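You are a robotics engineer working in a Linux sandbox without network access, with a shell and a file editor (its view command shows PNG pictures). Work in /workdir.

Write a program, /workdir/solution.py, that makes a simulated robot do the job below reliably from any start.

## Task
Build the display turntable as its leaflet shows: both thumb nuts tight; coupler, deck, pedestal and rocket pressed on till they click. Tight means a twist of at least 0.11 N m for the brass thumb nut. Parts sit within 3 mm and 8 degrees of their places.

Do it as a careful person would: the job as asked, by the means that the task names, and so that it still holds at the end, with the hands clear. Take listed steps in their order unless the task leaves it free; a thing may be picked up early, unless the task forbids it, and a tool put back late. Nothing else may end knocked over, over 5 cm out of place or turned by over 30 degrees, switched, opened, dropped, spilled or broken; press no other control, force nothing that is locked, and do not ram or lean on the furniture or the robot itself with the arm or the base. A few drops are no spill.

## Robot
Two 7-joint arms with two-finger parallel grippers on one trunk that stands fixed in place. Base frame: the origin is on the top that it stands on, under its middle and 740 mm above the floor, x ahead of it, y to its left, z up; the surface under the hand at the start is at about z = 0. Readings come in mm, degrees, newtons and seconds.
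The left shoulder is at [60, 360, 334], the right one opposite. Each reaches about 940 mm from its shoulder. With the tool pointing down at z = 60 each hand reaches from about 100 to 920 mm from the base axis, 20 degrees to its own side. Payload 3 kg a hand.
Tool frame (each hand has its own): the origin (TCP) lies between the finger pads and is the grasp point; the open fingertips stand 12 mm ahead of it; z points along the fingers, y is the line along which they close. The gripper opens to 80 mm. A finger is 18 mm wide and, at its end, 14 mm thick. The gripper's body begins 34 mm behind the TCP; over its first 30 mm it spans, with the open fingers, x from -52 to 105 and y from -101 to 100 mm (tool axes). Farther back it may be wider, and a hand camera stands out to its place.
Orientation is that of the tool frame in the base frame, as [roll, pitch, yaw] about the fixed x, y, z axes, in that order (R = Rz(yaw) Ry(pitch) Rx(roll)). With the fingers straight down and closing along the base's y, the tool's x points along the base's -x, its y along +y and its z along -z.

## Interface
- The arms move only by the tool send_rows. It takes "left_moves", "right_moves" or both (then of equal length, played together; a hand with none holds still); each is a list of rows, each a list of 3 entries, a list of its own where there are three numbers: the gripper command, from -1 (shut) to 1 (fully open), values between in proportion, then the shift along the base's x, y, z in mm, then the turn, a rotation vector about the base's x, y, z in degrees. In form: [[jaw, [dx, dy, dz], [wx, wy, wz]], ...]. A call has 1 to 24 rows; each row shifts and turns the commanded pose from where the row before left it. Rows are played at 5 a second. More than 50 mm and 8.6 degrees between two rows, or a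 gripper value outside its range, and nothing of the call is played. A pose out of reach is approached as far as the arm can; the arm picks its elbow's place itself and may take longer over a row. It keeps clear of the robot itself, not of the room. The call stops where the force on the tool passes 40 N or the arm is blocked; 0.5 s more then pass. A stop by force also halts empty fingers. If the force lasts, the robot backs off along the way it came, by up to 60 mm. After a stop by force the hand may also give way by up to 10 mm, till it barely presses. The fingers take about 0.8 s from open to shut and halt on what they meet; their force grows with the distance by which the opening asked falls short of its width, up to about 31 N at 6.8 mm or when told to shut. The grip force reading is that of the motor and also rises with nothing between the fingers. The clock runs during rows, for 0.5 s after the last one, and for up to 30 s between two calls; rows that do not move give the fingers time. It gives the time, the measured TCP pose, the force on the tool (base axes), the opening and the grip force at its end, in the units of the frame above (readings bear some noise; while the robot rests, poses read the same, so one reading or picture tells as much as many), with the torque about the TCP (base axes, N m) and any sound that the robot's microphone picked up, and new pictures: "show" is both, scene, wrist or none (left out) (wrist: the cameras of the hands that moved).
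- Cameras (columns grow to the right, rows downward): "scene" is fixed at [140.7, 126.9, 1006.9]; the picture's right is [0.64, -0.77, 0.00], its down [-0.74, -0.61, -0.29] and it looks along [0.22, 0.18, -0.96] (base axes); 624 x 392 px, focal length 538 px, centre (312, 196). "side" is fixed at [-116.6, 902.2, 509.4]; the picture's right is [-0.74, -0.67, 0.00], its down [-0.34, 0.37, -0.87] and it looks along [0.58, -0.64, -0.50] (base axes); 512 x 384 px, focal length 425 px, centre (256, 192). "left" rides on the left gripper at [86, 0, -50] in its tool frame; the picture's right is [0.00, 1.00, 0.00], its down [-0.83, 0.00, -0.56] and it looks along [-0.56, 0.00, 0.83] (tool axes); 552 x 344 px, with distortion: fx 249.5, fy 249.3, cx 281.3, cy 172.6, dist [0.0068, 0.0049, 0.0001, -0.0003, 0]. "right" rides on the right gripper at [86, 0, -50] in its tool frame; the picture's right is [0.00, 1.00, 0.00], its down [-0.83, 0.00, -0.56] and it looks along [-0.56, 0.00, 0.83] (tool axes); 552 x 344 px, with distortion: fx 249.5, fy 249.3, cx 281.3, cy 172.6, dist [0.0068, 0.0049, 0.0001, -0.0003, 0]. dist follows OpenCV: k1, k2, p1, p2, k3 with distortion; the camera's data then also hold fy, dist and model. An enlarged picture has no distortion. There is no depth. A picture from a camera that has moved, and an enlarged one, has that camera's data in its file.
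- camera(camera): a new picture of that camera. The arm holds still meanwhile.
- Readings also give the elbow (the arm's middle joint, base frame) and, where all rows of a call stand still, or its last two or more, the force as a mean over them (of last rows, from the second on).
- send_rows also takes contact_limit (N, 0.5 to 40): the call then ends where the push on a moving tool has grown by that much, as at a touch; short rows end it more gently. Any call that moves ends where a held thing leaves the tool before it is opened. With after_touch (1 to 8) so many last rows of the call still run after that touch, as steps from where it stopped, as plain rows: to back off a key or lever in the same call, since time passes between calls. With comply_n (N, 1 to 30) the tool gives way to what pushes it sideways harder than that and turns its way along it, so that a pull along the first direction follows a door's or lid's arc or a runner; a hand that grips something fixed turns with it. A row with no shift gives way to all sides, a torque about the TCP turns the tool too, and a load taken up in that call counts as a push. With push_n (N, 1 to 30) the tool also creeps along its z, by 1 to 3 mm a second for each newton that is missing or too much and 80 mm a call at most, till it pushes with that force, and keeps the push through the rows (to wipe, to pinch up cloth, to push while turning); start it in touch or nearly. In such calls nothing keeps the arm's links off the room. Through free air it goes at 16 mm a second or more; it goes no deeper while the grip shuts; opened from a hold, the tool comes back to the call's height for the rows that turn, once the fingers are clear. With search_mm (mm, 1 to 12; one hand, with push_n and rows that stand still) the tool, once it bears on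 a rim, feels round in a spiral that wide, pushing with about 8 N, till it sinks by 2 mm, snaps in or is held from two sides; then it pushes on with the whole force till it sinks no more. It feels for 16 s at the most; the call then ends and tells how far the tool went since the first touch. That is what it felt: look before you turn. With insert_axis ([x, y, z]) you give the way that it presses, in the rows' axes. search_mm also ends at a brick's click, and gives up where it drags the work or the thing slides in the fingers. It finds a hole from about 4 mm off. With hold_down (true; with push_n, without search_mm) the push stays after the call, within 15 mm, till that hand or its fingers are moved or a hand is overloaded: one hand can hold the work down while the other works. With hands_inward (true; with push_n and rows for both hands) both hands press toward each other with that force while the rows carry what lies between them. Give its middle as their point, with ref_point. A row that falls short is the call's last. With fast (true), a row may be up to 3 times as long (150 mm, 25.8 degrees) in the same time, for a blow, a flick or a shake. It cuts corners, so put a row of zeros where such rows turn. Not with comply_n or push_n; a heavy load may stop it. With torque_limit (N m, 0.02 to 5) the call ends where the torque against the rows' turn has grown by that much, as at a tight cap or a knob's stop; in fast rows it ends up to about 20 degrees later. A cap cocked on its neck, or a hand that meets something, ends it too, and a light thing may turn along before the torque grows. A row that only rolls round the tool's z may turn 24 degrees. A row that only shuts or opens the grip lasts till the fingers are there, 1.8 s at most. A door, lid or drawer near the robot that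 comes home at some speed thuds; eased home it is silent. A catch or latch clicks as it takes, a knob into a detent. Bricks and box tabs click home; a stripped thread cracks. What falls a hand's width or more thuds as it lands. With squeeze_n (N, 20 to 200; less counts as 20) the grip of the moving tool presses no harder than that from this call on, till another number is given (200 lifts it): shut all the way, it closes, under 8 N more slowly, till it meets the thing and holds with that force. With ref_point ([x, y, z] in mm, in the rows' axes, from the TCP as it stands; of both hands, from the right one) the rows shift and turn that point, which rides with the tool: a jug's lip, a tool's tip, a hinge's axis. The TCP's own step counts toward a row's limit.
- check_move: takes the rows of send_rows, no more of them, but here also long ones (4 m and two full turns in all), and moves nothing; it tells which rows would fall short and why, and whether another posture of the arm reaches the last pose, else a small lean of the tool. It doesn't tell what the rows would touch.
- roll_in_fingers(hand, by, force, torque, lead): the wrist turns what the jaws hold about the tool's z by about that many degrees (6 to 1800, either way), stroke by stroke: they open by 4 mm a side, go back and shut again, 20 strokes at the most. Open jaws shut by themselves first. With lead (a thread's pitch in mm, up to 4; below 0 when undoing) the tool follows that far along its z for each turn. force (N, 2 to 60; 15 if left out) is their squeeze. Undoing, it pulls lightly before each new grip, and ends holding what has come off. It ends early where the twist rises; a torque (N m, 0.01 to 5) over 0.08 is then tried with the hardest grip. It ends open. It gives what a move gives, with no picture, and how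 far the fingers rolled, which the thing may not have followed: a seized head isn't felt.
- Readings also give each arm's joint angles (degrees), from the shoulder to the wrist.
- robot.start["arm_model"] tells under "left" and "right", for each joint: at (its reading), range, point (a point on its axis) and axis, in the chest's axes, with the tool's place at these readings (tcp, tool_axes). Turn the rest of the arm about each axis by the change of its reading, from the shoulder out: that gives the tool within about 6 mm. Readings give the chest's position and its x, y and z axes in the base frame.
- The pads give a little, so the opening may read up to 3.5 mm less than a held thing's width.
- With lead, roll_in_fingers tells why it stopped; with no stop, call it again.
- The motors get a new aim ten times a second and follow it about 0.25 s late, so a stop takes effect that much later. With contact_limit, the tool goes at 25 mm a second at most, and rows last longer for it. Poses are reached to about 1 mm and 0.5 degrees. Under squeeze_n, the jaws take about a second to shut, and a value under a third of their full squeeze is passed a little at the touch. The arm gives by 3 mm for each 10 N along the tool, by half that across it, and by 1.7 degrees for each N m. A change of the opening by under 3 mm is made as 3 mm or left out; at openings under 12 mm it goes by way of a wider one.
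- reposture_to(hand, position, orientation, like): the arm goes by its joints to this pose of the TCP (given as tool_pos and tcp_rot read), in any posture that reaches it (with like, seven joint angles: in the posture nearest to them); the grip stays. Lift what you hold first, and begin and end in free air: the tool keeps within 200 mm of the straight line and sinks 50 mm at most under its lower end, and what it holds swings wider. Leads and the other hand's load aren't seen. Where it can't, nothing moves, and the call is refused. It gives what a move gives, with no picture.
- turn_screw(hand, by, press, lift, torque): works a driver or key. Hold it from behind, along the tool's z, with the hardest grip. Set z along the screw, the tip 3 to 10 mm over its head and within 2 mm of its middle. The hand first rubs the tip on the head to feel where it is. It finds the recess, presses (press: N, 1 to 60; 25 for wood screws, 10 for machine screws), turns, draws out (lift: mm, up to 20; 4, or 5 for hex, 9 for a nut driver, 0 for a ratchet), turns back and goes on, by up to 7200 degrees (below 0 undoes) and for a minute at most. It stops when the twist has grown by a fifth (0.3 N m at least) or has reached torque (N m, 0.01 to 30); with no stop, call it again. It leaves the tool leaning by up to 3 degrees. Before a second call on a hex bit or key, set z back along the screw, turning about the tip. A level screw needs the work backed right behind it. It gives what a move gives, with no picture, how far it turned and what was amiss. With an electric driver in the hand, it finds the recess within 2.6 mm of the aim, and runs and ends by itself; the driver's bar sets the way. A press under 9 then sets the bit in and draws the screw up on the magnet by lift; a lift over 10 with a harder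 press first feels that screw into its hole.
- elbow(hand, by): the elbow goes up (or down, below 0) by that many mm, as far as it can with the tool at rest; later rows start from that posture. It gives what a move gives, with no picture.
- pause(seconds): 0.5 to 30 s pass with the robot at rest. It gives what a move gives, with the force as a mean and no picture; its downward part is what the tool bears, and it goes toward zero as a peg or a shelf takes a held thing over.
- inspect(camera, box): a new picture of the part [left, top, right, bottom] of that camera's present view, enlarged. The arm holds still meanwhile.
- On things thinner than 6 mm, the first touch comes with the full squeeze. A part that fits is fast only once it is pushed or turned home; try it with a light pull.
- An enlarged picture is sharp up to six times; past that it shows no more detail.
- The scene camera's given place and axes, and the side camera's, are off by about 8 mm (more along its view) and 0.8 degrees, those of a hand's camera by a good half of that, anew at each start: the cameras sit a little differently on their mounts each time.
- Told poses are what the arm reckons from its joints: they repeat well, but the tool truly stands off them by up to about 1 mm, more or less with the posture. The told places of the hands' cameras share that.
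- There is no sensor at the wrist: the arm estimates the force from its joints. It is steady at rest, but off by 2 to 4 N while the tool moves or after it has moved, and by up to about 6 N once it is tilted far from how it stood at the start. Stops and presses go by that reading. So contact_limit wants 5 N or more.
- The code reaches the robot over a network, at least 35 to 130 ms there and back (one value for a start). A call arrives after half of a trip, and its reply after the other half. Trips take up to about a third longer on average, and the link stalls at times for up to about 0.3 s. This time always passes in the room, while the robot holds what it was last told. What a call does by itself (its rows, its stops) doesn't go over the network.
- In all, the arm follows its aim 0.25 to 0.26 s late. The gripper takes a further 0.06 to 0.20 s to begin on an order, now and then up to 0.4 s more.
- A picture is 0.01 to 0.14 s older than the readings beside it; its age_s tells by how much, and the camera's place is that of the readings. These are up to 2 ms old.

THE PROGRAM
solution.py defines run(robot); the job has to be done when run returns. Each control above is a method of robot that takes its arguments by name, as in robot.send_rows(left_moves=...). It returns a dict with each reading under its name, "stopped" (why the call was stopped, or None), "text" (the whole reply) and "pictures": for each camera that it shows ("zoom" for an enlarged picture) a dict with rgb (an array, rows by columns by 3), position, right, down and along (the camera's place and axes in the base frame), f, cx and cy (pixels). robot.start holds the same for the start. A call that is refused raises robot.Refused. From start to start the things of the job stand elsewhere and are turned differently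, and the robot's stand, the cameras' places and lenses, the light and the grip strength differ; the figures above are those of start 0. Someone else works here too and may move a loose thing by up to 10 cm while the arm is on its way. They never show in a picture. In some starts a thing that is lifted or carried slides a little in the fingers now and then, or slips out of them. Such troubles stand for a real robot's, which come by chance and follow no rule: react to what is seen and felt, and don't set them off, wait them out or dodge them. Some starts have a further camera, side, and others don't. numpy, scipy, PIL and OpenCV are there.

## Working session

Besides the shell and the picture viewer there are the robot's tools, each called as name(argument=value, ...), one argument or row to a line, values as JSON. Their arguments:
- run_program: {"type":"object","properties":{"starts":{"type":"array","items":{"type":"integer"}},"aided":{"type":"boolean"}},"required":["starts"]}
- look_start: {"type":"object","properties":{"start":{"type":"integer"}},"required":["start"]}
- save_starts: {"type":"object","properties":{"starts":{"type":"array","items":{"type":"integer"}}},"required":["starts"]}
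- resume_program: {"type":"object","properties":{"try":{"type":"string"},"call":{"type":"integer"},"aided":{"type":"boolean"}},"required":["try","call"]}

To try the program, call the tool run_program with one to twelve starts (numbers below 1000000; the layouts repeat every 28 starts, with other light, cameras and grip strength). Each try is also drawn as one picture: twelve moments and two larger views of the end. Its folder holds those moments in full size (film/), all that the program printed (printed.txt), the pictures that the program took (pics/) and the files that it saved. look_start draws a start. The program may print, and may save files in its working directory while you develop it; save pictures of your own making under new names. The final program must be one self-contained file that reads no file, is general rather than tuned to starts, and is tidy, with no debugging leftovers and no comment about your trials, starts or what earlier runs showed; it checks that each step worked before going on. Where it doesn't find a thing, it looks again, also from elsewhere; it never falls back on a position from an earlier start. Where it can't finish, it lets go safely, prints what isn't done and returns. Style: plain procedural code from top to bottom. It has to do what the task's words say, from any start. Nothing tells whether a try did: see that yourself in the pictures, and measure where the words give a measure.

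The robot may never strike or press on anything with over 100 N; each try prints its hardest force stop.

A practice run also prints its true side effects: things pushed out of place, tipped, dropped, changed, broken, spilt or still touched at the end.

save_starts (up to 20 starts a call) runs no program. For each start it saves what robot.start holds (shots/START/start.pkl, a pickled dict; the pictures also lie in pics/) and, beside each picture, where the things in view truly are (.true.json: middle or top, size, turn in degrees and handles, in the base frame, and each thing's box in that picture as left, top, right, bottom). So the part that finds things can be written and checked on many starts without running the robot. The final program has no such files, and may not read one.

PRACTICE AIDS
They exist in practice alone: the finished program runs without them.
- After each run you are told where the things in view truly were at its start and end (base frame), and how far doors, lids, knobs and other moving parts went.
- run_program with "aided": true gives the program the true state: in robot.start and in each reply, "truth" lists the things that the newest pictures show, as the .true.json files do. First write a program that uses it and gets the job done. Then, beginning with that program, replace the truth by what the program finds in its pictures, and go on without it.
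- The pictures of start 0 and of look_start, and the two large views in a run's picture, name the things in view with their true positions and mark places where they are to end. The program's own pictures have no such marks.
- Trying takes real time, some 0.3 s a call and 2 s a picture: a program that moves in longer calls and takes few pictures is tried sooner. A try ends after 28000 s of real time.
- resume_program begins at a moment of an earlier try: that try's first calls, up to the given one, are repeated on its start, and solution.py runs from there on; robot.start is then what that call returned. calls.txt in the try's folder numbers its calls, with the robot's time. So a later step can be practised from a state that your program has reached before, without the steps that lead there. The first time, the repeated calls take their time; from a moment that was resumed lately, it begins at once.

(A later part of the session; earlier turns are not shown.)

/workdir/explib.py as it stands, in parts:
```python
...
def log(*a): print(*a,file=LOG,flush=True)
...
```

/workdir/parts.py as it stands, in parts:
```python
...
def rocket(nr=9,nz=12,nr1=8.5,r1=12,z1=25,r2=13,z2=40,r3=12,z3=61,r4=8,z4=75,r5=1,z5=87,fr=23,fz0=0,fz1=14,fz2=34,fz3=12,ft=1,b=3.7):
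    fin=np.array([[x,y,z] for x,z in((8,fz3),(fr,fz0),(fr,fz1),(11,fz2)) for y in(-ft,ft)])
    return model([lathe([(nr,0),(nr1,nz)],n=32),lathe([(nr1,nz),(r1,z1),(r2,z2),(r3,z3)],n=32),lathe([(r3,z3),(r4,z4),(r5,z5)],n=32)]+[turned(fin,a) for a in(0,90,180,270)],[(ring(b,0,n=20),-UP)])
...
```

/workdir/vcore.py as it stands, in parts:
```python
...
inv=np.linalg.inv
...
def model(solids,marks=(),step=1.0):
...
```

View /workdir/v/a.png

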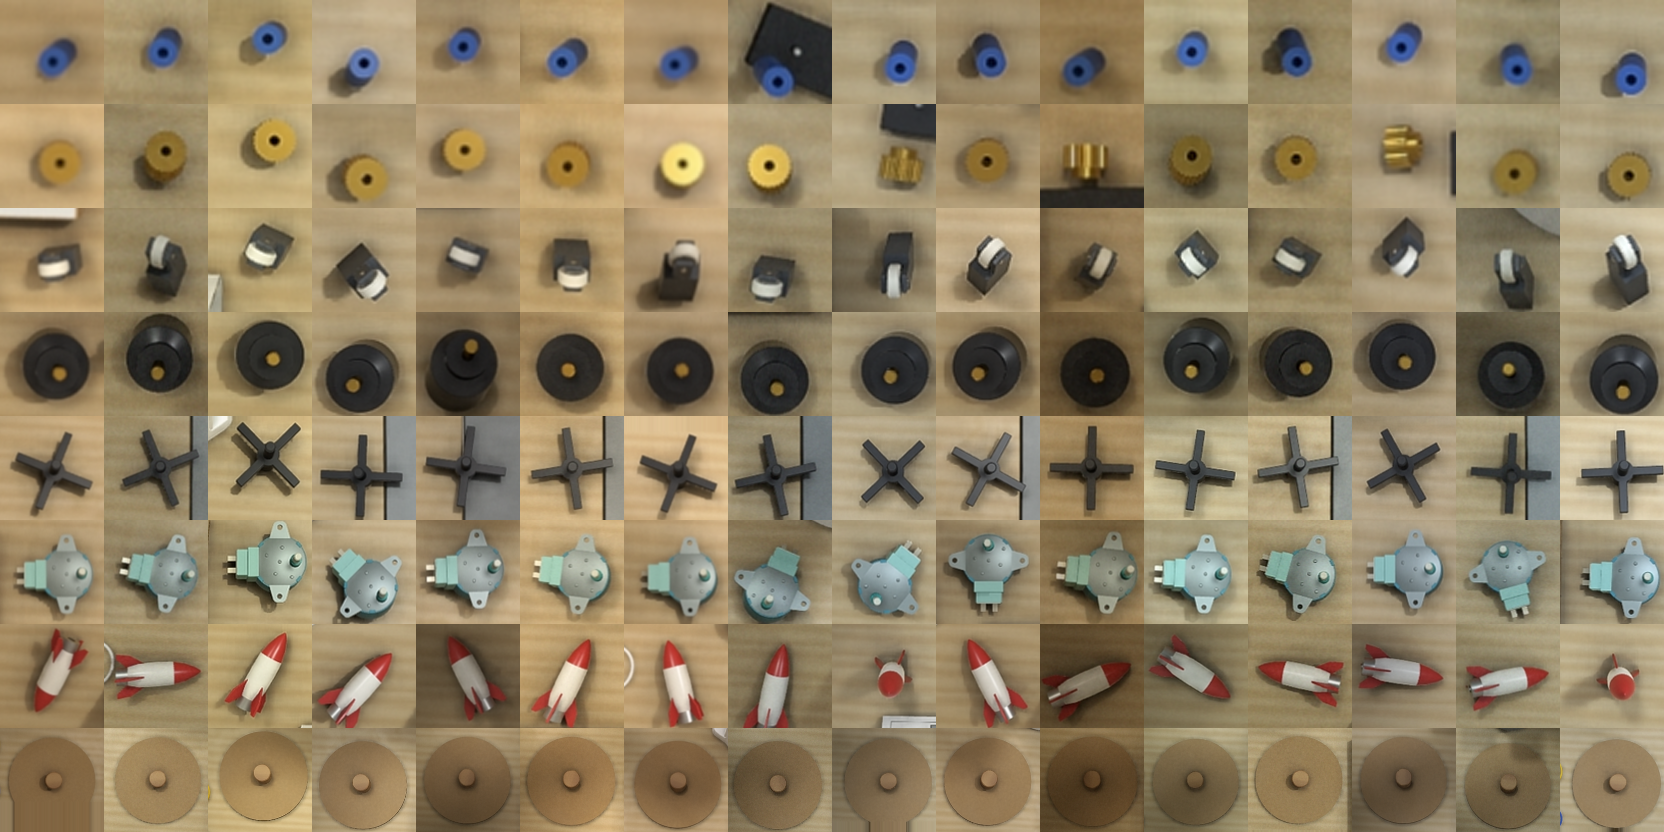

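```bash
cd /workdir && cat > src/a_geometry.py <<'EOF'
"""Build the display turntable: spacers, motor, thumb nuts, roller posts, coupler, deck, pedestal, rocket.

Every part has a small solid model. The hand cameras find the parts by matching these models to the
pictures, and each move is checked against them before it is made. Lengths are in mm and angles in
degrees; a pose is a 4 x 4 matrix in the base frame.
"""
from types import SimpleNamespace

import cv2
import numpy as np
from numpy.linalg import inv, norm
from scipy.spatial import ConvexHull, cKDTree
from scipy.spatial.transform import Rotation

UP = np.array([0.0, 0.0, 1.0])


# ---------------------------------------------------------------- poses

def unit(v):
    return v / np.maximum(norm(v, axis=-1, keepdims=True), 1e-9)


def frame(at=(0, 0, 0), turn=(0, 0, 0)):
    pose = np.eye(4)
    pose[:3, :3] = cv2.Rodrigues(np.radians(np.array(turn, float)))[0]
    pose[:3, 3] = at
    return pose


def spin(angle):
    return frame(turn=(0, 0, angle))


def raised(pose, height):
    return frame((0, 0, height)) @ pose


def pointing_down(at, yaw, pitch=0):
    """A tool pose. With a pitch above 0 the hand leans away from its camera, which then rides high."""
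    return frame(at, (0, 0, yaw)) @ frame(turn=(0, 180 + pitch, 0))


def moved(pose, points):
    return np.asarray(points, float) @ pose[:3, :3].T + pose[:3, 3]


def turn_of(pose):
    return Rotation.from_matrix(pose[:3, :3]).as_rotvec(degrees=True)


def lean_of(pose):
    return np.degrees(np.arccos(np.clip(pose[2, 2], -1, 1)))


def apart(a, b):
    """The distance and the angle between two poses."""
    return norm(a[:3, 3] - b[:3, 3]), norm(turn_of(inv(a) @ b))

EOF
cat > src/b_shapes.py <<'EOF'

# ---------------------------------------------------------------- solid models

def box(xs, ys, zs):
    return np.array([[x, y, z] for x in xs for y in ys for z in zs], float)


def ring(radius, z, at=(0, 0)):
    count = int(np.clip(4 * np.ceil(2.6 * np.sqrt(radius)), 16, 96))
    angle = np.arange(count) * 2 * np.pi / count
    radius *= 2 / (1 + np.cos(np.pi / count))
    return np.c_[at[0] + radius * np.cos(angle), at[1] + radius * np.sin(angle), np.full(count, float(z))]


def lathe(profile, at=(0, 0)):
    widest = max(radius for radius, _ in profile)
    return np.vstack([(ring(widest, 0) * radius / widest) + [*at, z] for radius, z in profile])


def fourfold(colour, points, first=0):
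    return [(colour, moved(spin(first + 90 * k), points)) for k in range(4)]


def inside(planes, points):
    return (points @ planes[:, :3].T + planes[:, 3]).max(1) < 0


def edge_rows(a, b, normal_1, normal_2, step):
    """Points along an edge, each with the edge's way, its two face normals and its share of the length."""
    count = max(1, round(norm(b - a) / step))
    points = a + (np.arange(count)[:, None] + 0.5) / count * (b - a)
    return np.c_[points, np.tile([*unit(b - a), *normal_1, *normal_2, norm(b - a) / count], (count, 1))]


def make_shape(solids, marks=(), step=1.0):
    """A model from convex solids (colour, corners) and flat marks (corners, normal).

    A solid without a colour takes up room and hides things, but is not looked for in a picture.
    """
    hulls = [ConvexHull(points) for _, points in solids]
    planes = [np.unique(hull.equations.round(5), axis=0) for hull in hulls]
    edges, skin = [np.zeros((0, 13))], []
    for k, ((colour, points), hull) in enumerate(zip(solids, hulls)):
        normals, rows = hull.equations[:, :3], []
        for i, (corners, neighbours) in enumerate(zip(hull.simplices, hull.neighbors)):
            n = int(np.ptp(points[corners], axis=0).max() / (3 * step)) + 1
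            skin.append(np.array([(a, b, n - a - b) for a in range(n + 1) for b in range(n + 1 - a)]) @ points[corners] / n)
            rows += [edge_rows(*points[np.delete(corners, c)], normals[i], normals[j], step)
                     for c, j in enumerate(neighbours) if j > i and normals[i] @ normals[j] < 0.99999]
        rows = np.vstack(rows)
        for other in [planes[j] for j in range(len(solids)) if j != k and solids[j][0] == colour]:
            at, a, b = rows[:, :3], 0.3 * rows[:, 6:9], 0.3 * rows[:, 9:12]
            seam = (inside(other, at + a - b) | inside(other, at - a + b)) & ~inside(other, at + a + b)
            rows = rows[~seam]
        if colour:
            edges.append(rows)
    for points, normal in marks:
        edges += [edge_rows(a, b, normal, normal, step) for a, b in zip(points, np.roll(points, -1, 0))]
    edges, skin = np.vstack(edges), np.vstack(skin)
    bend = (edges[:, 6:9] * edges[:, 9:12]).sum(1)
    corners = np.vstack([points for _, points in solids])
    middle = (corners.min(0) + corners.max(0)) / 2
    return SimpleNamespace(
        solids=solids, marks=list(marks), planes=planes, corners=corners, middle=middle,
        radius=norm(corners - middle, axis=1).max(), at=edges[:, :3], way=edges[:, 3:6], normal_1=edges[:, 6:9],
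        normal_2=edges[:, 9:12], length=edges[:, 12], sharp=(bend < 0.8) | (bend > 0.99999),
        skin=skin[np.unique((skin / (2 * step)).round(), axis=0, return_index=True)[1]])


def joined(shape, other, pose):
    """The model of `shape` with `other` fixed on it at `pose`."""
    solids = shape.solids + [(colour, moved(pose, points)) for colour, points in other.solids]
    return make_shape(solids, shape.marks + [(moved(pose, p), pose[:3, :3] @ n) for p, n in other.marks], 1.2)


def bore(radius, top):
    return [(ring(radius, top), UP), (ring(radius, 0), -UP)]


TOP = 26.5
STUDS = [(14, 31.5), (14, -31.5)]
STUD_SOLIDS = [("black", lathe([(1.95, TOP), (1.95, 55.7), (1.3, 56.5)], at)) for at in STUDS]
FIN = np.array([[x, y, z] for x, z in ((8, 8.2), (22.1, -0.5), (22.1, 12.2), (11, 30)) for y in (-1, 1)])
SHAPES = {
    "plinth": make_shape(
        [(None, box((-90, 90), (-90, 90), (0, TOP - 0.5))), ("white", box((-88.8, 88.8), (-88.8, 88.8), (TOP - 0.3, TOP)))]
        + STUD_SOLIDS + fourfold("card", box((65, 71), (-6, 6), (TOP, TOP + 8.8)), 45), step=1.2),
    "studs": make_shape(STUD_SOLIDS),
    "spacer": make_shape([("blue", lathe([(6.2, 0), (6.2, 19.5)]))], bore(2.35, 19.5), 0.6),
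    "motor": make_shape(
        [("teal", lathe([(24, 0), (24, 19.5)])), ("teal", lathe([(5.1, 19.5), (5.1, 25.5)], (-14, 0))),
         ("teal", lathe([(3.3, 25.5), (3.3, 34.7)], (-14, 0))), ("teal", box((18.5, 29.4), (-13.2, 13.2), (0.6, 18.4))),
         ("teal", box((29.4, 39.3), (-11.5, 11.5), (4, 18.4))), (None, box((39.3, 47), (-8, 8), (10, 12)))]
        + [("teal", np.r_[lathe([(5.9, 18), (5.9, 19.5)], (0, side * 31.2)), box((-9.5, 9.5), (side * 21.3,), (18, 19.5))])
           for side in (1, -1)], [(ring(2.37, 19.5, (0, side * 31.5)), UP) for side in (1, -1)], 0.8),
    "nut": make_shape([("brass", lathe([(9, 3.7), (9, 12.7)])), ("brass", lathe([(6, 0), (6, 3.7)]))], bore(2.35, 12.7), 0.6),
    "post": make_shape(
        [("black", box((-10, 10), (-7, 7), (0, 24))),
         ("white", moved(frame((0, 0, 33), (90, 0, 0)), lathe([(7, -3.25), (8, -2.25), (8, 2.25), (7, 3.25)])))]
        + [("black", box((-4.8, 4.8), (side * 3.6, side * 6.8), (24, 36.5))) for side in (1, -1)], step=0.8),
    "coupler": make_shape(
        [("black", lathe([(8.4, 0), (8.4, 10.8)])), ("black", lathe([(10.4, 10.8), (10.4, 13.4)])),
         ("black", lathe([(4.9, 13.4), (4.9, 24.3), (3.7, 25.5)]))]
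        + fourfold("black", box((9, 38), (-3.7, 3.7), (10.8, 13.4))), step=0.8),
    "deck": make_shape([("card", lathe([(80, 0), (80, 4)])), ("card", lathe([(15, 4), (15, 18.6)]))], step=1.5),
    "pedestal": make_shape(
        [("black", lathe([(21.9, 0), (21.9, 21), (14, 26.5)])), ("black", lathe([(14, 26.5), (14, 30)])),
         ("brass", lathe([(4, 30), (4, 40), (3, 41)]))], [(ring(15.3, 0), -UP)]),
    "rocket": make_shape(
        [("steel", lathe([(9.5, 0), (9.5, 11.6)])), ("white", lathe([(9.5, 11.6), (12.05, 22), (12.55, 40), (12.03, 58)])),
         ("red", lathe([(12.03, 58), (7.86, 74.8), (1.4, 86.6)]))] + fourfold("red", FIN), [(ring(4.33, 0), -UP)]),
    "rack": make_shape([("black", box((-60.5, 60.5), (-13.5, 13.5), (0, 7.8)))]
                       + [(None, lathe([(1.55, 7.8), (1.55, 13.4)], (x, 0))) for x in (-45, -15, 15, 45)], step=1.2),
    "leaflet": make_shape([("white", np.array([[x, y + d, z] for x in (-210, 210) for y, z in ((-96, 0), (90, 265)) for d in (0, 2)]))],
                          step=4),
}

EOF
cat > src/c_vision.py <<'EOF'

# ---------------------------------------------------------------- matching models to pictures

def project(view, points):
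    seen = moved(inv(view.camera), points)
    return seen[..., :2] / np.maximum(seen[..., 2:], 1) * view.f + view.centre


def hidden(shape, points, eye):
    """Which points the shape hides from the eye; all in the shape's frame."""
    rays = eye - points
    points = points + 0.4 * unit(rays)
    covered = np.zeros(len(points), bool)
    for (_, corners), planes in zip(shape.solids, shape.planes):
        middle = corners.mean(0)
        near = np.flatnonzero(norm(np.cross(middle - points, unit(rays)), axis=1) < norm(corners - middle, axis=1).max())
        slope = rays[near] @ planes[:, :3].T
        reach = -(points[near] @ planes[:, :3].T + planes[:, 3] + 0.03) / np.where(abs(slope) < 1e-9, 1e-9, slope)
        covered[near] |= np.where(slope < 0, reach, 0).max(1, initial=0) < np.where(slope >= 0, reach, 1).min(1, initial=1)
    return covered


def outline(view, shape, pose, screens=()):
    """The edge points of the shape that the view should show: their indices, pixels and normals."""
    eye = moved(inv(pose), view.camera[:3, 3])
    front_1, front_2 = (((eye - shape.at) * normal).sum(1) > 0 for normal in (shape.normal_1, shape.normal_2))
    index = np.flatnonzero((front_1 != front_2) | (shape.sharp & front_1))
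    pixels = project(view, moved(pose, shape.at[index]))
    index = index[((pixels > 4) & (pixels < view.size - 5)).all(1)]
    for screen, place in [(shape, pose), *view.screens, *screens]:
        index = index[~hidden(screen, moved(inv(place) @ pose, shape.at[index]), moved(inv(place), view.camera[:3, 3]))]
    pixels = project(view, moved(pose, shape.at[index]))
    way = unit(project(view, moved(pose, shape.at[index] + 0.1 * shape.way[index])) - pixels)
    return index, pixels, way[:, ::-1] * [-1, 1]


def nearest_edges(view, pixels, normals, reach):
    """How far along its normal each pixel has a clear edge, and how clear that is (0 to 1)."""
    steps = np.arange(-reach - 1.5, reach + 1.6, 0.5)
    lines = pixels[:, None] + steps[None, :, None] * normals[:, None]
    beside = (normals[:, ::-1] * [1, -1])[:, None]
    colour = sum(cv2.remap(view.image, np.float32(lines + k * beside), None, cv2.INTER_LINEAR, borderMode=cv2.BORDER_REPLICATE)
                 for k in (-1.5, 0, 1.5)) / 3
    change, steps = norm(colour[:, 4:] - colour[:, :-4], axis=2), steps[3:-3]
    peak = (change[:, 1:-1] >= change[:, :-2]) & (change[:, 1:-1] > change[:, 2:])
    best = np.argmax(peak * np.sqrt(np.minimum(change[:, 1:-1], 60)) * np.exp(-0.7 * (steps / reach) ** 2), 1)
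    each = np.arange(len(pixels))
    before, at, after = (change[each, best + k] for k in range(3))
    fine = 0.25 * np.clip((before - after) / np.minimum(before - 2 * at + after, -1e-6), -1, 1)
    return steps[best] + fine, np.clip((at - 3) / 12, 0, 1) * peak[each, best]


def fit(views, shape, pose, spread, reach, axes=np.eye(3), about=None, screens=()):
    """Move the shape's outline onto the edges in the views; gives its pose and the share of the outline that matches.

    `spread` tells how far it is likely to be shifted along and turned round `axes`, at the model's point `about`.
    """
    pose, total, prior = pose.copy(), np.zeros(6), 1 / np.maximum(spread, 1e-3) ** 2
    for reach in np.geomspace(reach, 0.3, 6):
        pivot = moved(pose, shape.middle if about is None else about)
        rows, whole = [], 0
        for view in views:
            index, pixels, normals = outline(view, shape, pose, screens)
            if len(index):
                points = moved(pose, shape.at[index])
                seen = moved(inv(view.camera), points)
                pixel_size = seen[:, 2] / view.f
                offset, clear = nearest_edges(view, pixels, normals, max(2, reach / np.median(pixel_size)))
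                pull = np.c_[normals, -(normals * seen[:, :2]).sum(1) / seen[:, 2]] @ view.camera[:3, :3].T
                rows.append(np.c_[pull @ axes, np.radians(np.cross(points - pivot, pull)) @ axes, offset * pixel_size,
                                  clear * shape.length[index], pixel_size])
                whole += shape.length[index].sum()
        if whole < 10:
            return pose, 0.0
        rows = np.vstack(rows)
        slopes, (offset, weight, pixel_size), step = rows[:, :6], rows[:, 6:].T, np.zeros(6)
        for share in (0.8, 0.5, 0.3, 0.25):
            scale = np.maximum(0.6 * pixel_size, reach * share)
            trust = 0.3 * weight / scale ** 2 / (1 + ((offset - slopes @ step) / scale) ** 2) ** 2
            step = np.linalg.solve(slopes.T @ (slopes * trust[:, None]) + np.diag(prior), slopes.T @ (trust * offset) - prior * total)
        total += step
        pose = frame(pivot + axes @ step[:3], axes @ step[3:]) @ frame(-pivot) @ pose
    return pose, float(weight[abs(offset - slopes @ step) < np.maximum(1.2 * pixel_size, 0.2)].sum() / whole)


def painted(view, shape, pose, colours, size, corner=(0, 0)):
    """A picture of the shape that holds, at each pixel, 1 + the place of its colour in `colours`."""
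    canvas = np.zeros(size[::-1], np.uint8)
    solids = [(colour, moved(pose, points)) for colour, points in shape.solids if colour in colours]
    for colour, points in sorted(solids, key=lambda solid: solid[1][:, 2].mean()):
        hull = cv2.convexHull(np.int32((project(view, points) - corner) * 16))
        cv2.fillConvexPoly(canvas, hull, colours.index(colour) + 1, cv2.LINE_8, 4)
    return canvas

EOF
cat > dev.py <<'EOF'
import pickle,glob,time,sys
def load(*names):
    g={}
    exec('\n'.join(open(f).read() for f in sorted(glob.glob('src/*.py')) if f[4] in names),g); return g
globals().update(load(*'abc'))
np.set_printoptions(precision=2,suppress=True,linewidth=200)
def vec(T): return np.r_[T[:3,3],turn_of(T)]
def camT(p):
    T=np.eye(4); T[:3,:3]=Rotation.from_matrix(np.array([p['right'],p['down'],p['along']]).T).as_matrix(); T[:3,3]=p['position']; return T
def readT(r,h):
    T=np.eye(4); T[:3,:3]=Rotation.from_euler('xyz',r[h+'_tcp_rot'],degrees=True).as_matrix(); T[:3,3]=r[h+'_tool_pos']; return T
def mkview(p,fix=np.eye(4)):
    return SimpleNamespace(told=camT(p),camera=camT(p)@fix,f=p['f'],centre=np.array([p['cx'],p['cy']])-0.5,rgb=p['rgb'],size=np.array(p['rgb'].shape[1::-1]),image=cv2.GaussianBlur(p['rgb'].astype(np.float32),(0,0),0.8),screens=[])
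def draw(view,items,scale=2,screens=()):
    im=cv2.resize(np.uint8(view.image)[:,:,::-1],None,fx=scale,fy=scale,interpolation=cv2.INTER_CUBIC)
    for m,T in items:
        for a in (outline(view,m,T,screens)[1]+0.5)*scale-0.5: cv2.circle(im,(int(a[0]*16),int(a[1]*16)),8,(255,0,255),-1,cv2.LINE_AA,4)
    return im
RUNS=sorted(glob.glob('runs/03[12]_*'))
EOF
cat > t8.py <<'EOF'
from dev import *; from mont import mont
fixes=pickle.load(open('fix009.pkl','rb'))
def fing(w,fx=8.75,yb=8.6,yo=13.5,z0=-7,z1=10):
    n=np.array([1.,0,0]); M=[]
    for s in (1,-1):
        for a,b in (([fx,3,z1],[fx,yb,z1]),([fx,yb,z1-2],[fx,yb,z0+1]),([fx,yo,z1-3],[fx,yo,z0+2]),([fx,yb+1,z0],[fx,yo-1,z0])):
            M.append(((np.array([a,b],float)+[0,w/2,0])*[1,s,1],n))
    return make_shape([(None,box((0,1),(0,1),(-101,-100)))],M,0.4)
from scipy.optimize import minimize
obs=[]
for k,s in enumerate((5,10,26)):
    L=pickle.load(open(f'runs/009_start{s}/L.pkl','rb'))
    for h,hand in enumerate(('left','right')):
        P=[p for p in L if p['hand']==hand]
        Ms=np.array([vec(inv(readT(p['read'],hand))@camT(p)) for p in P]).mean(0); M=frame((0,0,-1.5))@frame(Ms[:3],Ms[3:])@fixes[2*k+h]; print(s,hand,Ms,vec(M))
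        for p in P:
            if p['name']=='finger':
                v=mkview(p); v.camera=M; obs.append((v,p['read'][hand+'_opening'],k*2+h))
# offsets of each line, in mm on the face plane
n=np.array([1.,0,0])
for name,a,b in (('tip',[8.75,3,10],[8.75,8,10]),('bw',[8.75,8.6,7],[8.75,8.6,-5]),('out',[8.75,13.5,6],[8.75,13.5,-4]),('sh',[8.75,9.6,-7],[8.75,12.5,-7])):
    res=[]
    for v,w,c in obs:
        for s in (1,-1):
            m=make_shape([(None,box((0,1),(0,1),(-101,-100)))],[((np.array([a,b],float)+[0,w/2,0])*[1,s,1],n)],0.4)
            T,sc=fit([v],m,np.eye(4),np.array([0,0,3,0,0,0]) if name in('tip','sh') else np.array([0,3,0,0,0,0]),2)
            if sc>0.5: res.append((c,w,s,T[2,3] if name in('tip','sh') else T[1,3]*s))
    res=np.array(res); print(name,[ (w,s,np.median(res[(abs(res[:,1]-w)<1)&(res[:,2]==s),3]).round(2).item(),res[(abs(res[:,1]-w)<1)&(res[:,2]==s),3].std().round(2).item()) for w in (80,40,20) for s in (1,-1)])
EOF
time python3 t8.py
```

```text
5 left [ 86.31  -0.38 -49.99 -26.79 -26.79  87.12] [ 88.75  -0.48 -49.89 -26.72 -26.8   86.92]
5 right [ 85.99   0.16 -50.35 -26.82 -26.78  87.15] [ 82.52   3.8  -52.   -26.84 -26.84  87.71]
10 left [ 86.29  -0.35 -50.15 -26.81 -26.79  87.05] [ 86.53  -2.05 -48.85 -26.71 -26.42  87.12]
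10 right [ 85.97   0.01 -50.44 -26.81 -26.76  87.04] [ 83.87  -1.46 -45.28 -27.   -26.8   87.24]
26 left [ 85.92  -0.25 -50.07 -26.81 -26.85  87.08] [ 81.59   6.79 -44.67 -26.77 -26.76  87.7 ]
26 right [ 86.2    0.25 -50.32 -26.82 -26.88  87.07] [ 89.19  -1.26 -50.41 -26.86 -26.94  87.08]
tip [(80, 1, 0.77, 0.26), (80, -1, 0.76, 0.16), (40, 1, 0.93, 0.33), (40, -1, 0.74, 0.17), (20, 1, 0.79, 0.34), (20, -1, 0.72, 0.36)]
bw [(80, 1, 0.83, 0.34), (80, -1, 1.09, 0.39), (40, 1, 0.74, 0.36), (40, -1, 1.08, 0.4), (20, 1, 0.76, 0.37), (20, -1, 1.11, 0.4)]
out [(80, 1, 0.88, 0.31), (80, -1, 0.72, 0.35), (40, 1, 0.76, 0.29), (40, -1, 0.94, 0.34), (20, 1, 0.77, 0.31), (20, -1, 1.06, 0.34)]Traceback (most recent call last):
  File "/workdir/t8.py", line 28, in <module>
    res=np.array(res); print(name,[ (w,s,np.median(res[(abs(res[:,1]-w)<1)&(res[:,2]==s),3]).round(2).item(),res[(abs(res[:,1]-w)<1)&(res[:,2]==s),3].std().round(2).item()) for w in (80,40,20) for s in (1,-1)])
                                                            ~~~^^^^^
IndexError: too many indices for array: array is 1-dimensional, but 2 were indexed

real	0m2.400s
user	0m2.184s
sys	0m0.200s
```

```bash
cd /workdir && cat > t9.py <<'EOF'
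from dev import *; from mont import mont
import itertools
def fing(w):
    lines=[((3,10.8),(8.5,10.8)),((9.55,7),(9.55,-5)),((14.35,6),(14.35,-4))]
    return make_shape([(None,box((0,1),(0,1),(-101,-100)))],[(np.array([(8.75,s*(w/2+y),z) for y,z in l]),np.array([1.,0,0])) for l in lines for s in (1,-1)],0.4)
out={}; ims=[]
for r in RUNS:
    D=pickle.load(open(r+'/L.pkl','rb')); L=D['L']; Mt=inv(readT(D['now'],'left'))@camT(D['start']['left'])
    F=[p for p in L if p['name']=='finger']; m=fing(F[0]['read']['left_opening']); res=[]
    for p in F:
        v=mkview(p); v.camera=Mt
        c=[fit([v],m,frame(d),np.array([5,5,5,0,0,0]),4) for d in itertools.product((-6,0,6),repeat=3)]
        c.sort(key=lambda a:-a[1]); T,sc=c[0]; second=max([s for U,s in c if apart(U,T)[0]>1.5]+[0]); res.append((vec(T)[:3],round(sc,2),round(second,2),sum(apart(U,T)[0]<0.5 for U,s in c)))
    M=inv(T)@Mt; fv=v; P=[p for p in L if p['name']=='plinth']; t=[t for t in D['truth'] if 'plinth' in t['name']][0]
    msg=''
    if P:
        pv=mkview(P[0]); tool=pv.told@inv(Mt); PL=frame((*t['centre'][:2],0),(0,0,t['yaw']))
        for it in range(2):
            pv.camera=tool@M
            PL,s1=fit([pv],SHAPES['plinth'],PL,np.array([6,6,3,1,1,2]),6)
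            tilt=turn_of(PL@inv(spin(np.degrees(np.arctan2(PL[1,0],PL[0,0])))))
            C=frame(pv.camera[:3,3],-tilt)@frame(-pv.camera[:3,3]); M=inv(tool)@C@pv.camera; PL=C@PL
            fv.camera=M; T,sc=fit([fv],m,np.eye(4),np.array([3,3,3,0,0,1]),1.5); M=inv(T)@M
        msg=f"plinth {vec(PL)[:3]-[*t['centre'][:2],0]} {vec(PL)[5]-t['yaw']:.1f} {s1:.2f} {sc:.2f}"
    print(r[-2:],res[0],res[-1][1:],'M',vec(M),msg); out[r]=inv(Mt)@M
pickle.dump(out,open('fix031.pkl','wb'))
EOF
time python3 t9.py 2>&1 | sed 's/np.int64//g;s/array//g'
```

```text
28 (([ 1.32,  4.36, -3.39]), 0.84, 0.8, (1)) (0.88, 0.82, (2)) M [ 84.77   0.82 -47.05 -26.62 -26.87  87.52] plinth [ 2.86  1.98 -3.48] -0.1 0.95 0.95
29 (([ 6.23,  2.01, -2.26]), 0.84, 0.84, (1)) (0.9, 0.88, (1)) M [ 85.77  -1.74 -53.96 -26.43 -26.79  86.95] plinth [ 0.17 -1.11 -0.69] 0.5 0.97 0.99
30 (([ 6.27,  2.42, -3.85]), 0.74, 0.63, (1)) (0.74, 0.63, (1)) M [ 79.33  -2.48 -46.25 -26.7  -26.75  87.11] 
31 (([-1.5 , -0.8 , -4.81]), 0.87, 0.77, (1)) (0.96, 0.75, (1)) M [ 87.3    0.58 -43.82 -26.23 -25.92  87.59] plinth [-2.31  0.39 -0.4 ] -0.0 0.83 1.00
34 (([-2.5 ,  0.65,  3.56]), 0.87, 0.72, (1)) (0.89, 0.8, (1)) M [ 89.41  -1.5  -52.6  -27.32 -26.8   87.11] plinth [-0.16  0.71 -0.34] 0.1 0.98 0.99
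36 (([ 2.74, -5.5 , -9.19]), 0.81, 0.79, (1)) (0.81, 0.74, (1)) M [ 87.39   4.41 -42.42 -26.66 -27.49  87.04] plinth [ 0.44 -0.08 -0.27] 0.0 0.96 0.99
37 (([-3.01, -0.51, -3.37]), 0.85, 0.74, (2)) (0.85, 0.74, (2)) M [ 88.91  -0.19 -46.93 -26.8  -26.78  87.03] 
38 (([-6.45, -0.92, -8.7 ]), 0.68, 0.61, (1)) (0.69, 0.62, (1)) M [ 86.48   5.38 -41.91 -26.43 -26.3   87.61] plinth [-0.49  1.64  1.16] -0.5 0.88 0.79
39 (([ 4.56,  0.11, -6.85]), 0.83, 0.81, (1)) (0.91, 0.9, (2)) M [ 86.22  -1.56 -49.59 -26.15 -27.16  87.45] plinth [0.71 0.06 3.11] -0.8 0.98 0.90
40 (([ 2.01,  4.11, -3.17]), 0.99, 0.98, (1)) (1.0, 0.96, (2)) M [ 81.26  -2.94 -45.03 -27.19 -26.42  86.59] plinth [ 3.53  2.98 -3.68] -0.3 0.97 1.00
42 (([ 6.47,  4.62, -0.31]), 0.47, 0.4, (1)) (0.48, 0.45, (1)) M [ 82.23  -5.9  -59.78 -25.78 -27.68  86.78] plinth [ 3.48 -5.47  5.03] -0.2 0.48 0.30
43 (([-4.24,  0.09,  4.56]), 0.91, 0.66, (2)) (1.0, 0.88, (1)) M [ 91.75  -1.07 -53.95 -27.24 -26.87  87.03] plinth [ 1.23  0.39 -0.51] 0.1 0.96 1.00
45 (([ 1.51,  0.15, -2.83]), 1.0, 1.0, (2)) (0.92, 0.82, (2)) M [ 85.19  -0.86 -47.22 -27.12 -26.69  86.67] plinth [ 0.44  0.27 -0.02] 0.1 0.97 1.00
48 (([ 0.67, -0.01,  4.09]), 0.99, 0.94, (2)) (0.99, 0.84, (2)) M [ 85.57   0.52 -53.95 -26.83 -26.81  87.12] plinth [ 0.47 -0.64 -0.16] 0.2 0.96 0.99
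50 (([ 7.13, -3.55, -6.67]), 0.75, 0.75, (1)) (0.93, 0.72, (1)) M [ 86.67  -4.67 -50.35 -26.5  -26.34  87.63] plinth [ 1.61 -1.09 -1.91] -0.6 0.97 0.89
53 (([ 3.16,  6.53, -7.4 ]), 0.83, 0.75, (1)) (0.87, 0.7, (1)) M [ 81.11  -6.1  -42.38 -26.15 -26.56  87.11] plinth [0.44 0.09 0.34] 0.1 0.97 1.00
real	0m9.299s
user	0m9.064s
sys	0m0.180s
```

```bash
cd /workdir && cat > t10.py <<'EOF'
from dev import *; from mont import mont
FIX=pickle.load(open('fix031.pkl','rb'))
COL=['white','black','card','blue','teal','brass','red','steel']
rows=[]
def woodtint(F):
    t=F[...,:2].reshape(-1,2); m=(t[:,0]>0.05)&(t[:,0]<0.5)&(t[:,1]<-0.2)&(t[:,1]>-0.8); t=t[m]; c=np.median(t,0)
    for i in range(4): c=np.median(t[norm(t-c,axis=1)<0.08],0)
    return c
for r in RUNS:
    D=pickle.load(open(r+'/L.pkl','rb')); WT=[]
    for p in D['L']:
        if p['name']!='z2': continue
        v=mkview(p,FIX[r]); lg=np.log(v.image+6); F=np.dstack([lg[...,0]-lg[...,1],lg[...,2]-lg[...,1],lg[...,1]]); c=woodtint(F); WT.append(c)
        wood=(norm(F[...,:2]-c,axis=2)<0.1).astype(np.float32)
        loc=cv2.GaussianBlur(F[...,2]*wood,(0,0),25)+1e-3*np.median(F[...,2][wood>0]); loc/=cv2.GaussianBlur(wood,(0,0),25)+1e-3
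        G=F-np.dstack([np.full_like(loc,c[0]),np.full_like(loc,c[1]),loc])
        for t in D['truth']:
            k=t['name'].split()[-1]
            if k not in SHAPES or k=='leaflet': continue
            T=frame(t['centre'],(0,0,t['yaw']))@frame(turn=(0,t['tilt'],0))@frame(-np.array([11 if k=='motor' else 0,0,t['size'][2]/2]))
            u=project(v,t['centre'])
            if not (30<u[0]<520 and 30<u[1]<315): continue
            T,sc=fit([v],SHAPES[k],T,np.array([4,4,0.1,0,0,3]),6)
            if sc<0.6: continue
            lab=painted(v,SHAPES[k],T,COL,v.size)
            for i,cn in enumerate(COL):
                m=cv2.erode(np.uint8(lab==i+1),np.ones((3,3)))>0
                if m.sum()>4: g=G[m]; rows.append((k,cn,r,g[np.random.choice(len(g),40)]))
            m=(cv2.dilate(lab,np.ones((15,15)))>0)&~(cv2.dilate(lab,np.ones((5,5)))>0); g=G[m]
            if len(g): rows.append(('all','around',r,g[np.random.choice(len(g),40)]))
    print(r[-2:],np.median(WT,0),np.std(WT,0))
for k,cn in sorted({a[:2] for a in rows}):
    g=np.vstack([a[3] for a in rows if a[:2]==(k,cn)]); print(f'{k:9}{cn:7}',len(g)//40,*np.percentile(g,[5,25,50,75,95],axis=0).T)
pickle.dump(rows,open('/tmp/rows.pkl','wb'))
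EOF
time python3 t10.py
```

```text
28 [ 0.17 -0.33] [0.01 0.01]
29 [ 0.11 -0.29] [0.   0.01]
30 [ 0.12 -0.34] [0.   0.01]
31 [ 0.12 -0.26] [0.   0.01]
34 [ 0.14 -0.29] [0.01 0.02]
36 [ 0.16 -0.34] [0.01 0.02]
37 [ 0.16 -0.3 ] [0.01 0.02]
38 [ 0.1  -0.26] [0.01 0.02]
39 [ 0.09 -0.23] [0.01 0.01]
40 [ 0.13 -0.27] [0.01 0.01]
42 [ 0.18 -0.4 ] [0.01 0.02]
43 [ 0.07 -0.26] [0.01 0.02]
45 [ 0.11 -0.3 ] [0.   0.01]
48 [ 0.11 -0.22] [0.   0.01]
50 [ 0.07 -0.24] [0.   0.01]
53 [ 0.08 -0.22] [0. 0.]
all      around  366 [-0.03 -0.01 -0.    0.01  0.03] [-0.04 -0.01  0.01  0.03  0.06] [-0.41 -0.11 -0.03  0.03  0.09]
coupler  black   23 [-0.14 -0.13 -0.12 -0.1  -0.01] [0.03 0.21 0.25 0.27 0.28] [-1.25 -0.86 -0.71 -0.51 -0.28]
deck     card    25 [0.06 0.07 0.07 0.08 0.1 ] [-0.11 -0.09 -0.07 -0.06 -0.04] [-0.32 -0.17 -0.08 -0.03  0.01]
motor    teal    27 [-0.4  -0.3  -0.2  -0.19 -0.17] [0.16 0.21 0.23 0.24 0.26] [-0.36 -0.05  0.1   0.25  0.38]
nut      brass   50 [-0.04  0.08  0.1   0.12  0.19] [-0.64 -0.53 -0.48 -0.39 -0.21] [-0.68 -0.35 -0.25 -0.11  0.27]
pedestal black   24 [-0.14 -0.12 -0.11 -0.08  0.01] [-0.01  0.2   0.25  0.28  0.3 ] [-1.2  -1.08 -1.   -0.85 -0.49]
pedestal brass   24 [0.04 0.08 0.1  0.11 0.17] [-0.57 -0.46 -0.39 -0.34 -0.09] [-1.77 -0.83 -0.23 -0.09  0.18]
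plinth   black   25 [-0.2  -0.18 -0.16 -0.14 -0.13] [0.22 0.25 0.27 0.3  0.32] [-1.08 -0.88 -0.67 -0.47 -0.07]
plinth   card    25 [-0.02  0.05  0.07  0.1   0.15] [-0.1  -0.05 -0.01  0.03  0.13] [-0.55 -0.22 -0.05  0.05  0.2 ]
plinth   white   25 [-0.16 -0.15 -0.14 -0.14 -0.13] [0.24 0.25 0.25 0.27 0.28] [0.29 0.37 0.44 0.54 0.73]
post     black   96 [-0.14 -0.1  -0.06 -0.03 -0.  ] [0.04 0.1  0.15 0.21 0.28] [-1.09 -0.88 -0.75 -0.64 -0.48]
post     white   96 [-0.13 -0.11 -0.11 -0.1  -0.08] [0.15 0.18 0.2  0.21 0.24] [-0.6   0.08  0.32  0.41  0.49]
rack     black   25 [-0.14 -0.13 -0.12 -0.11 -0.05] [0.14 0.24 0.26 0.27 0.29] [-1.14 -1.07 -1.03 -1.   -0.85]
rocket   red     17 [0.19 0.6  0.8  0.91 0.98] [0.02 0.1  0.16 0.2  0.24] [-1.03 -0.94 -0.83 -0.65 -0.16]
rocket   steel   14 [-0.13 -0.09 -0.04  0.01  0.15] [-0.01  0.12  0.18  0.23  0.28] [-0.58 -0.34 -0.16  0.08  0.5 ]
rocket   white   17 [-0.13 -0.11 -0.1  -0.08 -0.03] [0.14 0.19 0.22 0.24 0.25] [0.12 0.27 0.4  0.48 0.56]
spacer   blue    54 [-0.57 -0.45 -0.35 -0.24 -0.1 ] [0.34 0.57 0.69 0.76 0.91] [-1.22 -0.85 -0.54 -0.44 -0.33]
real	0m14.510s
user	0m14.358s
sys	0m0.088s
```

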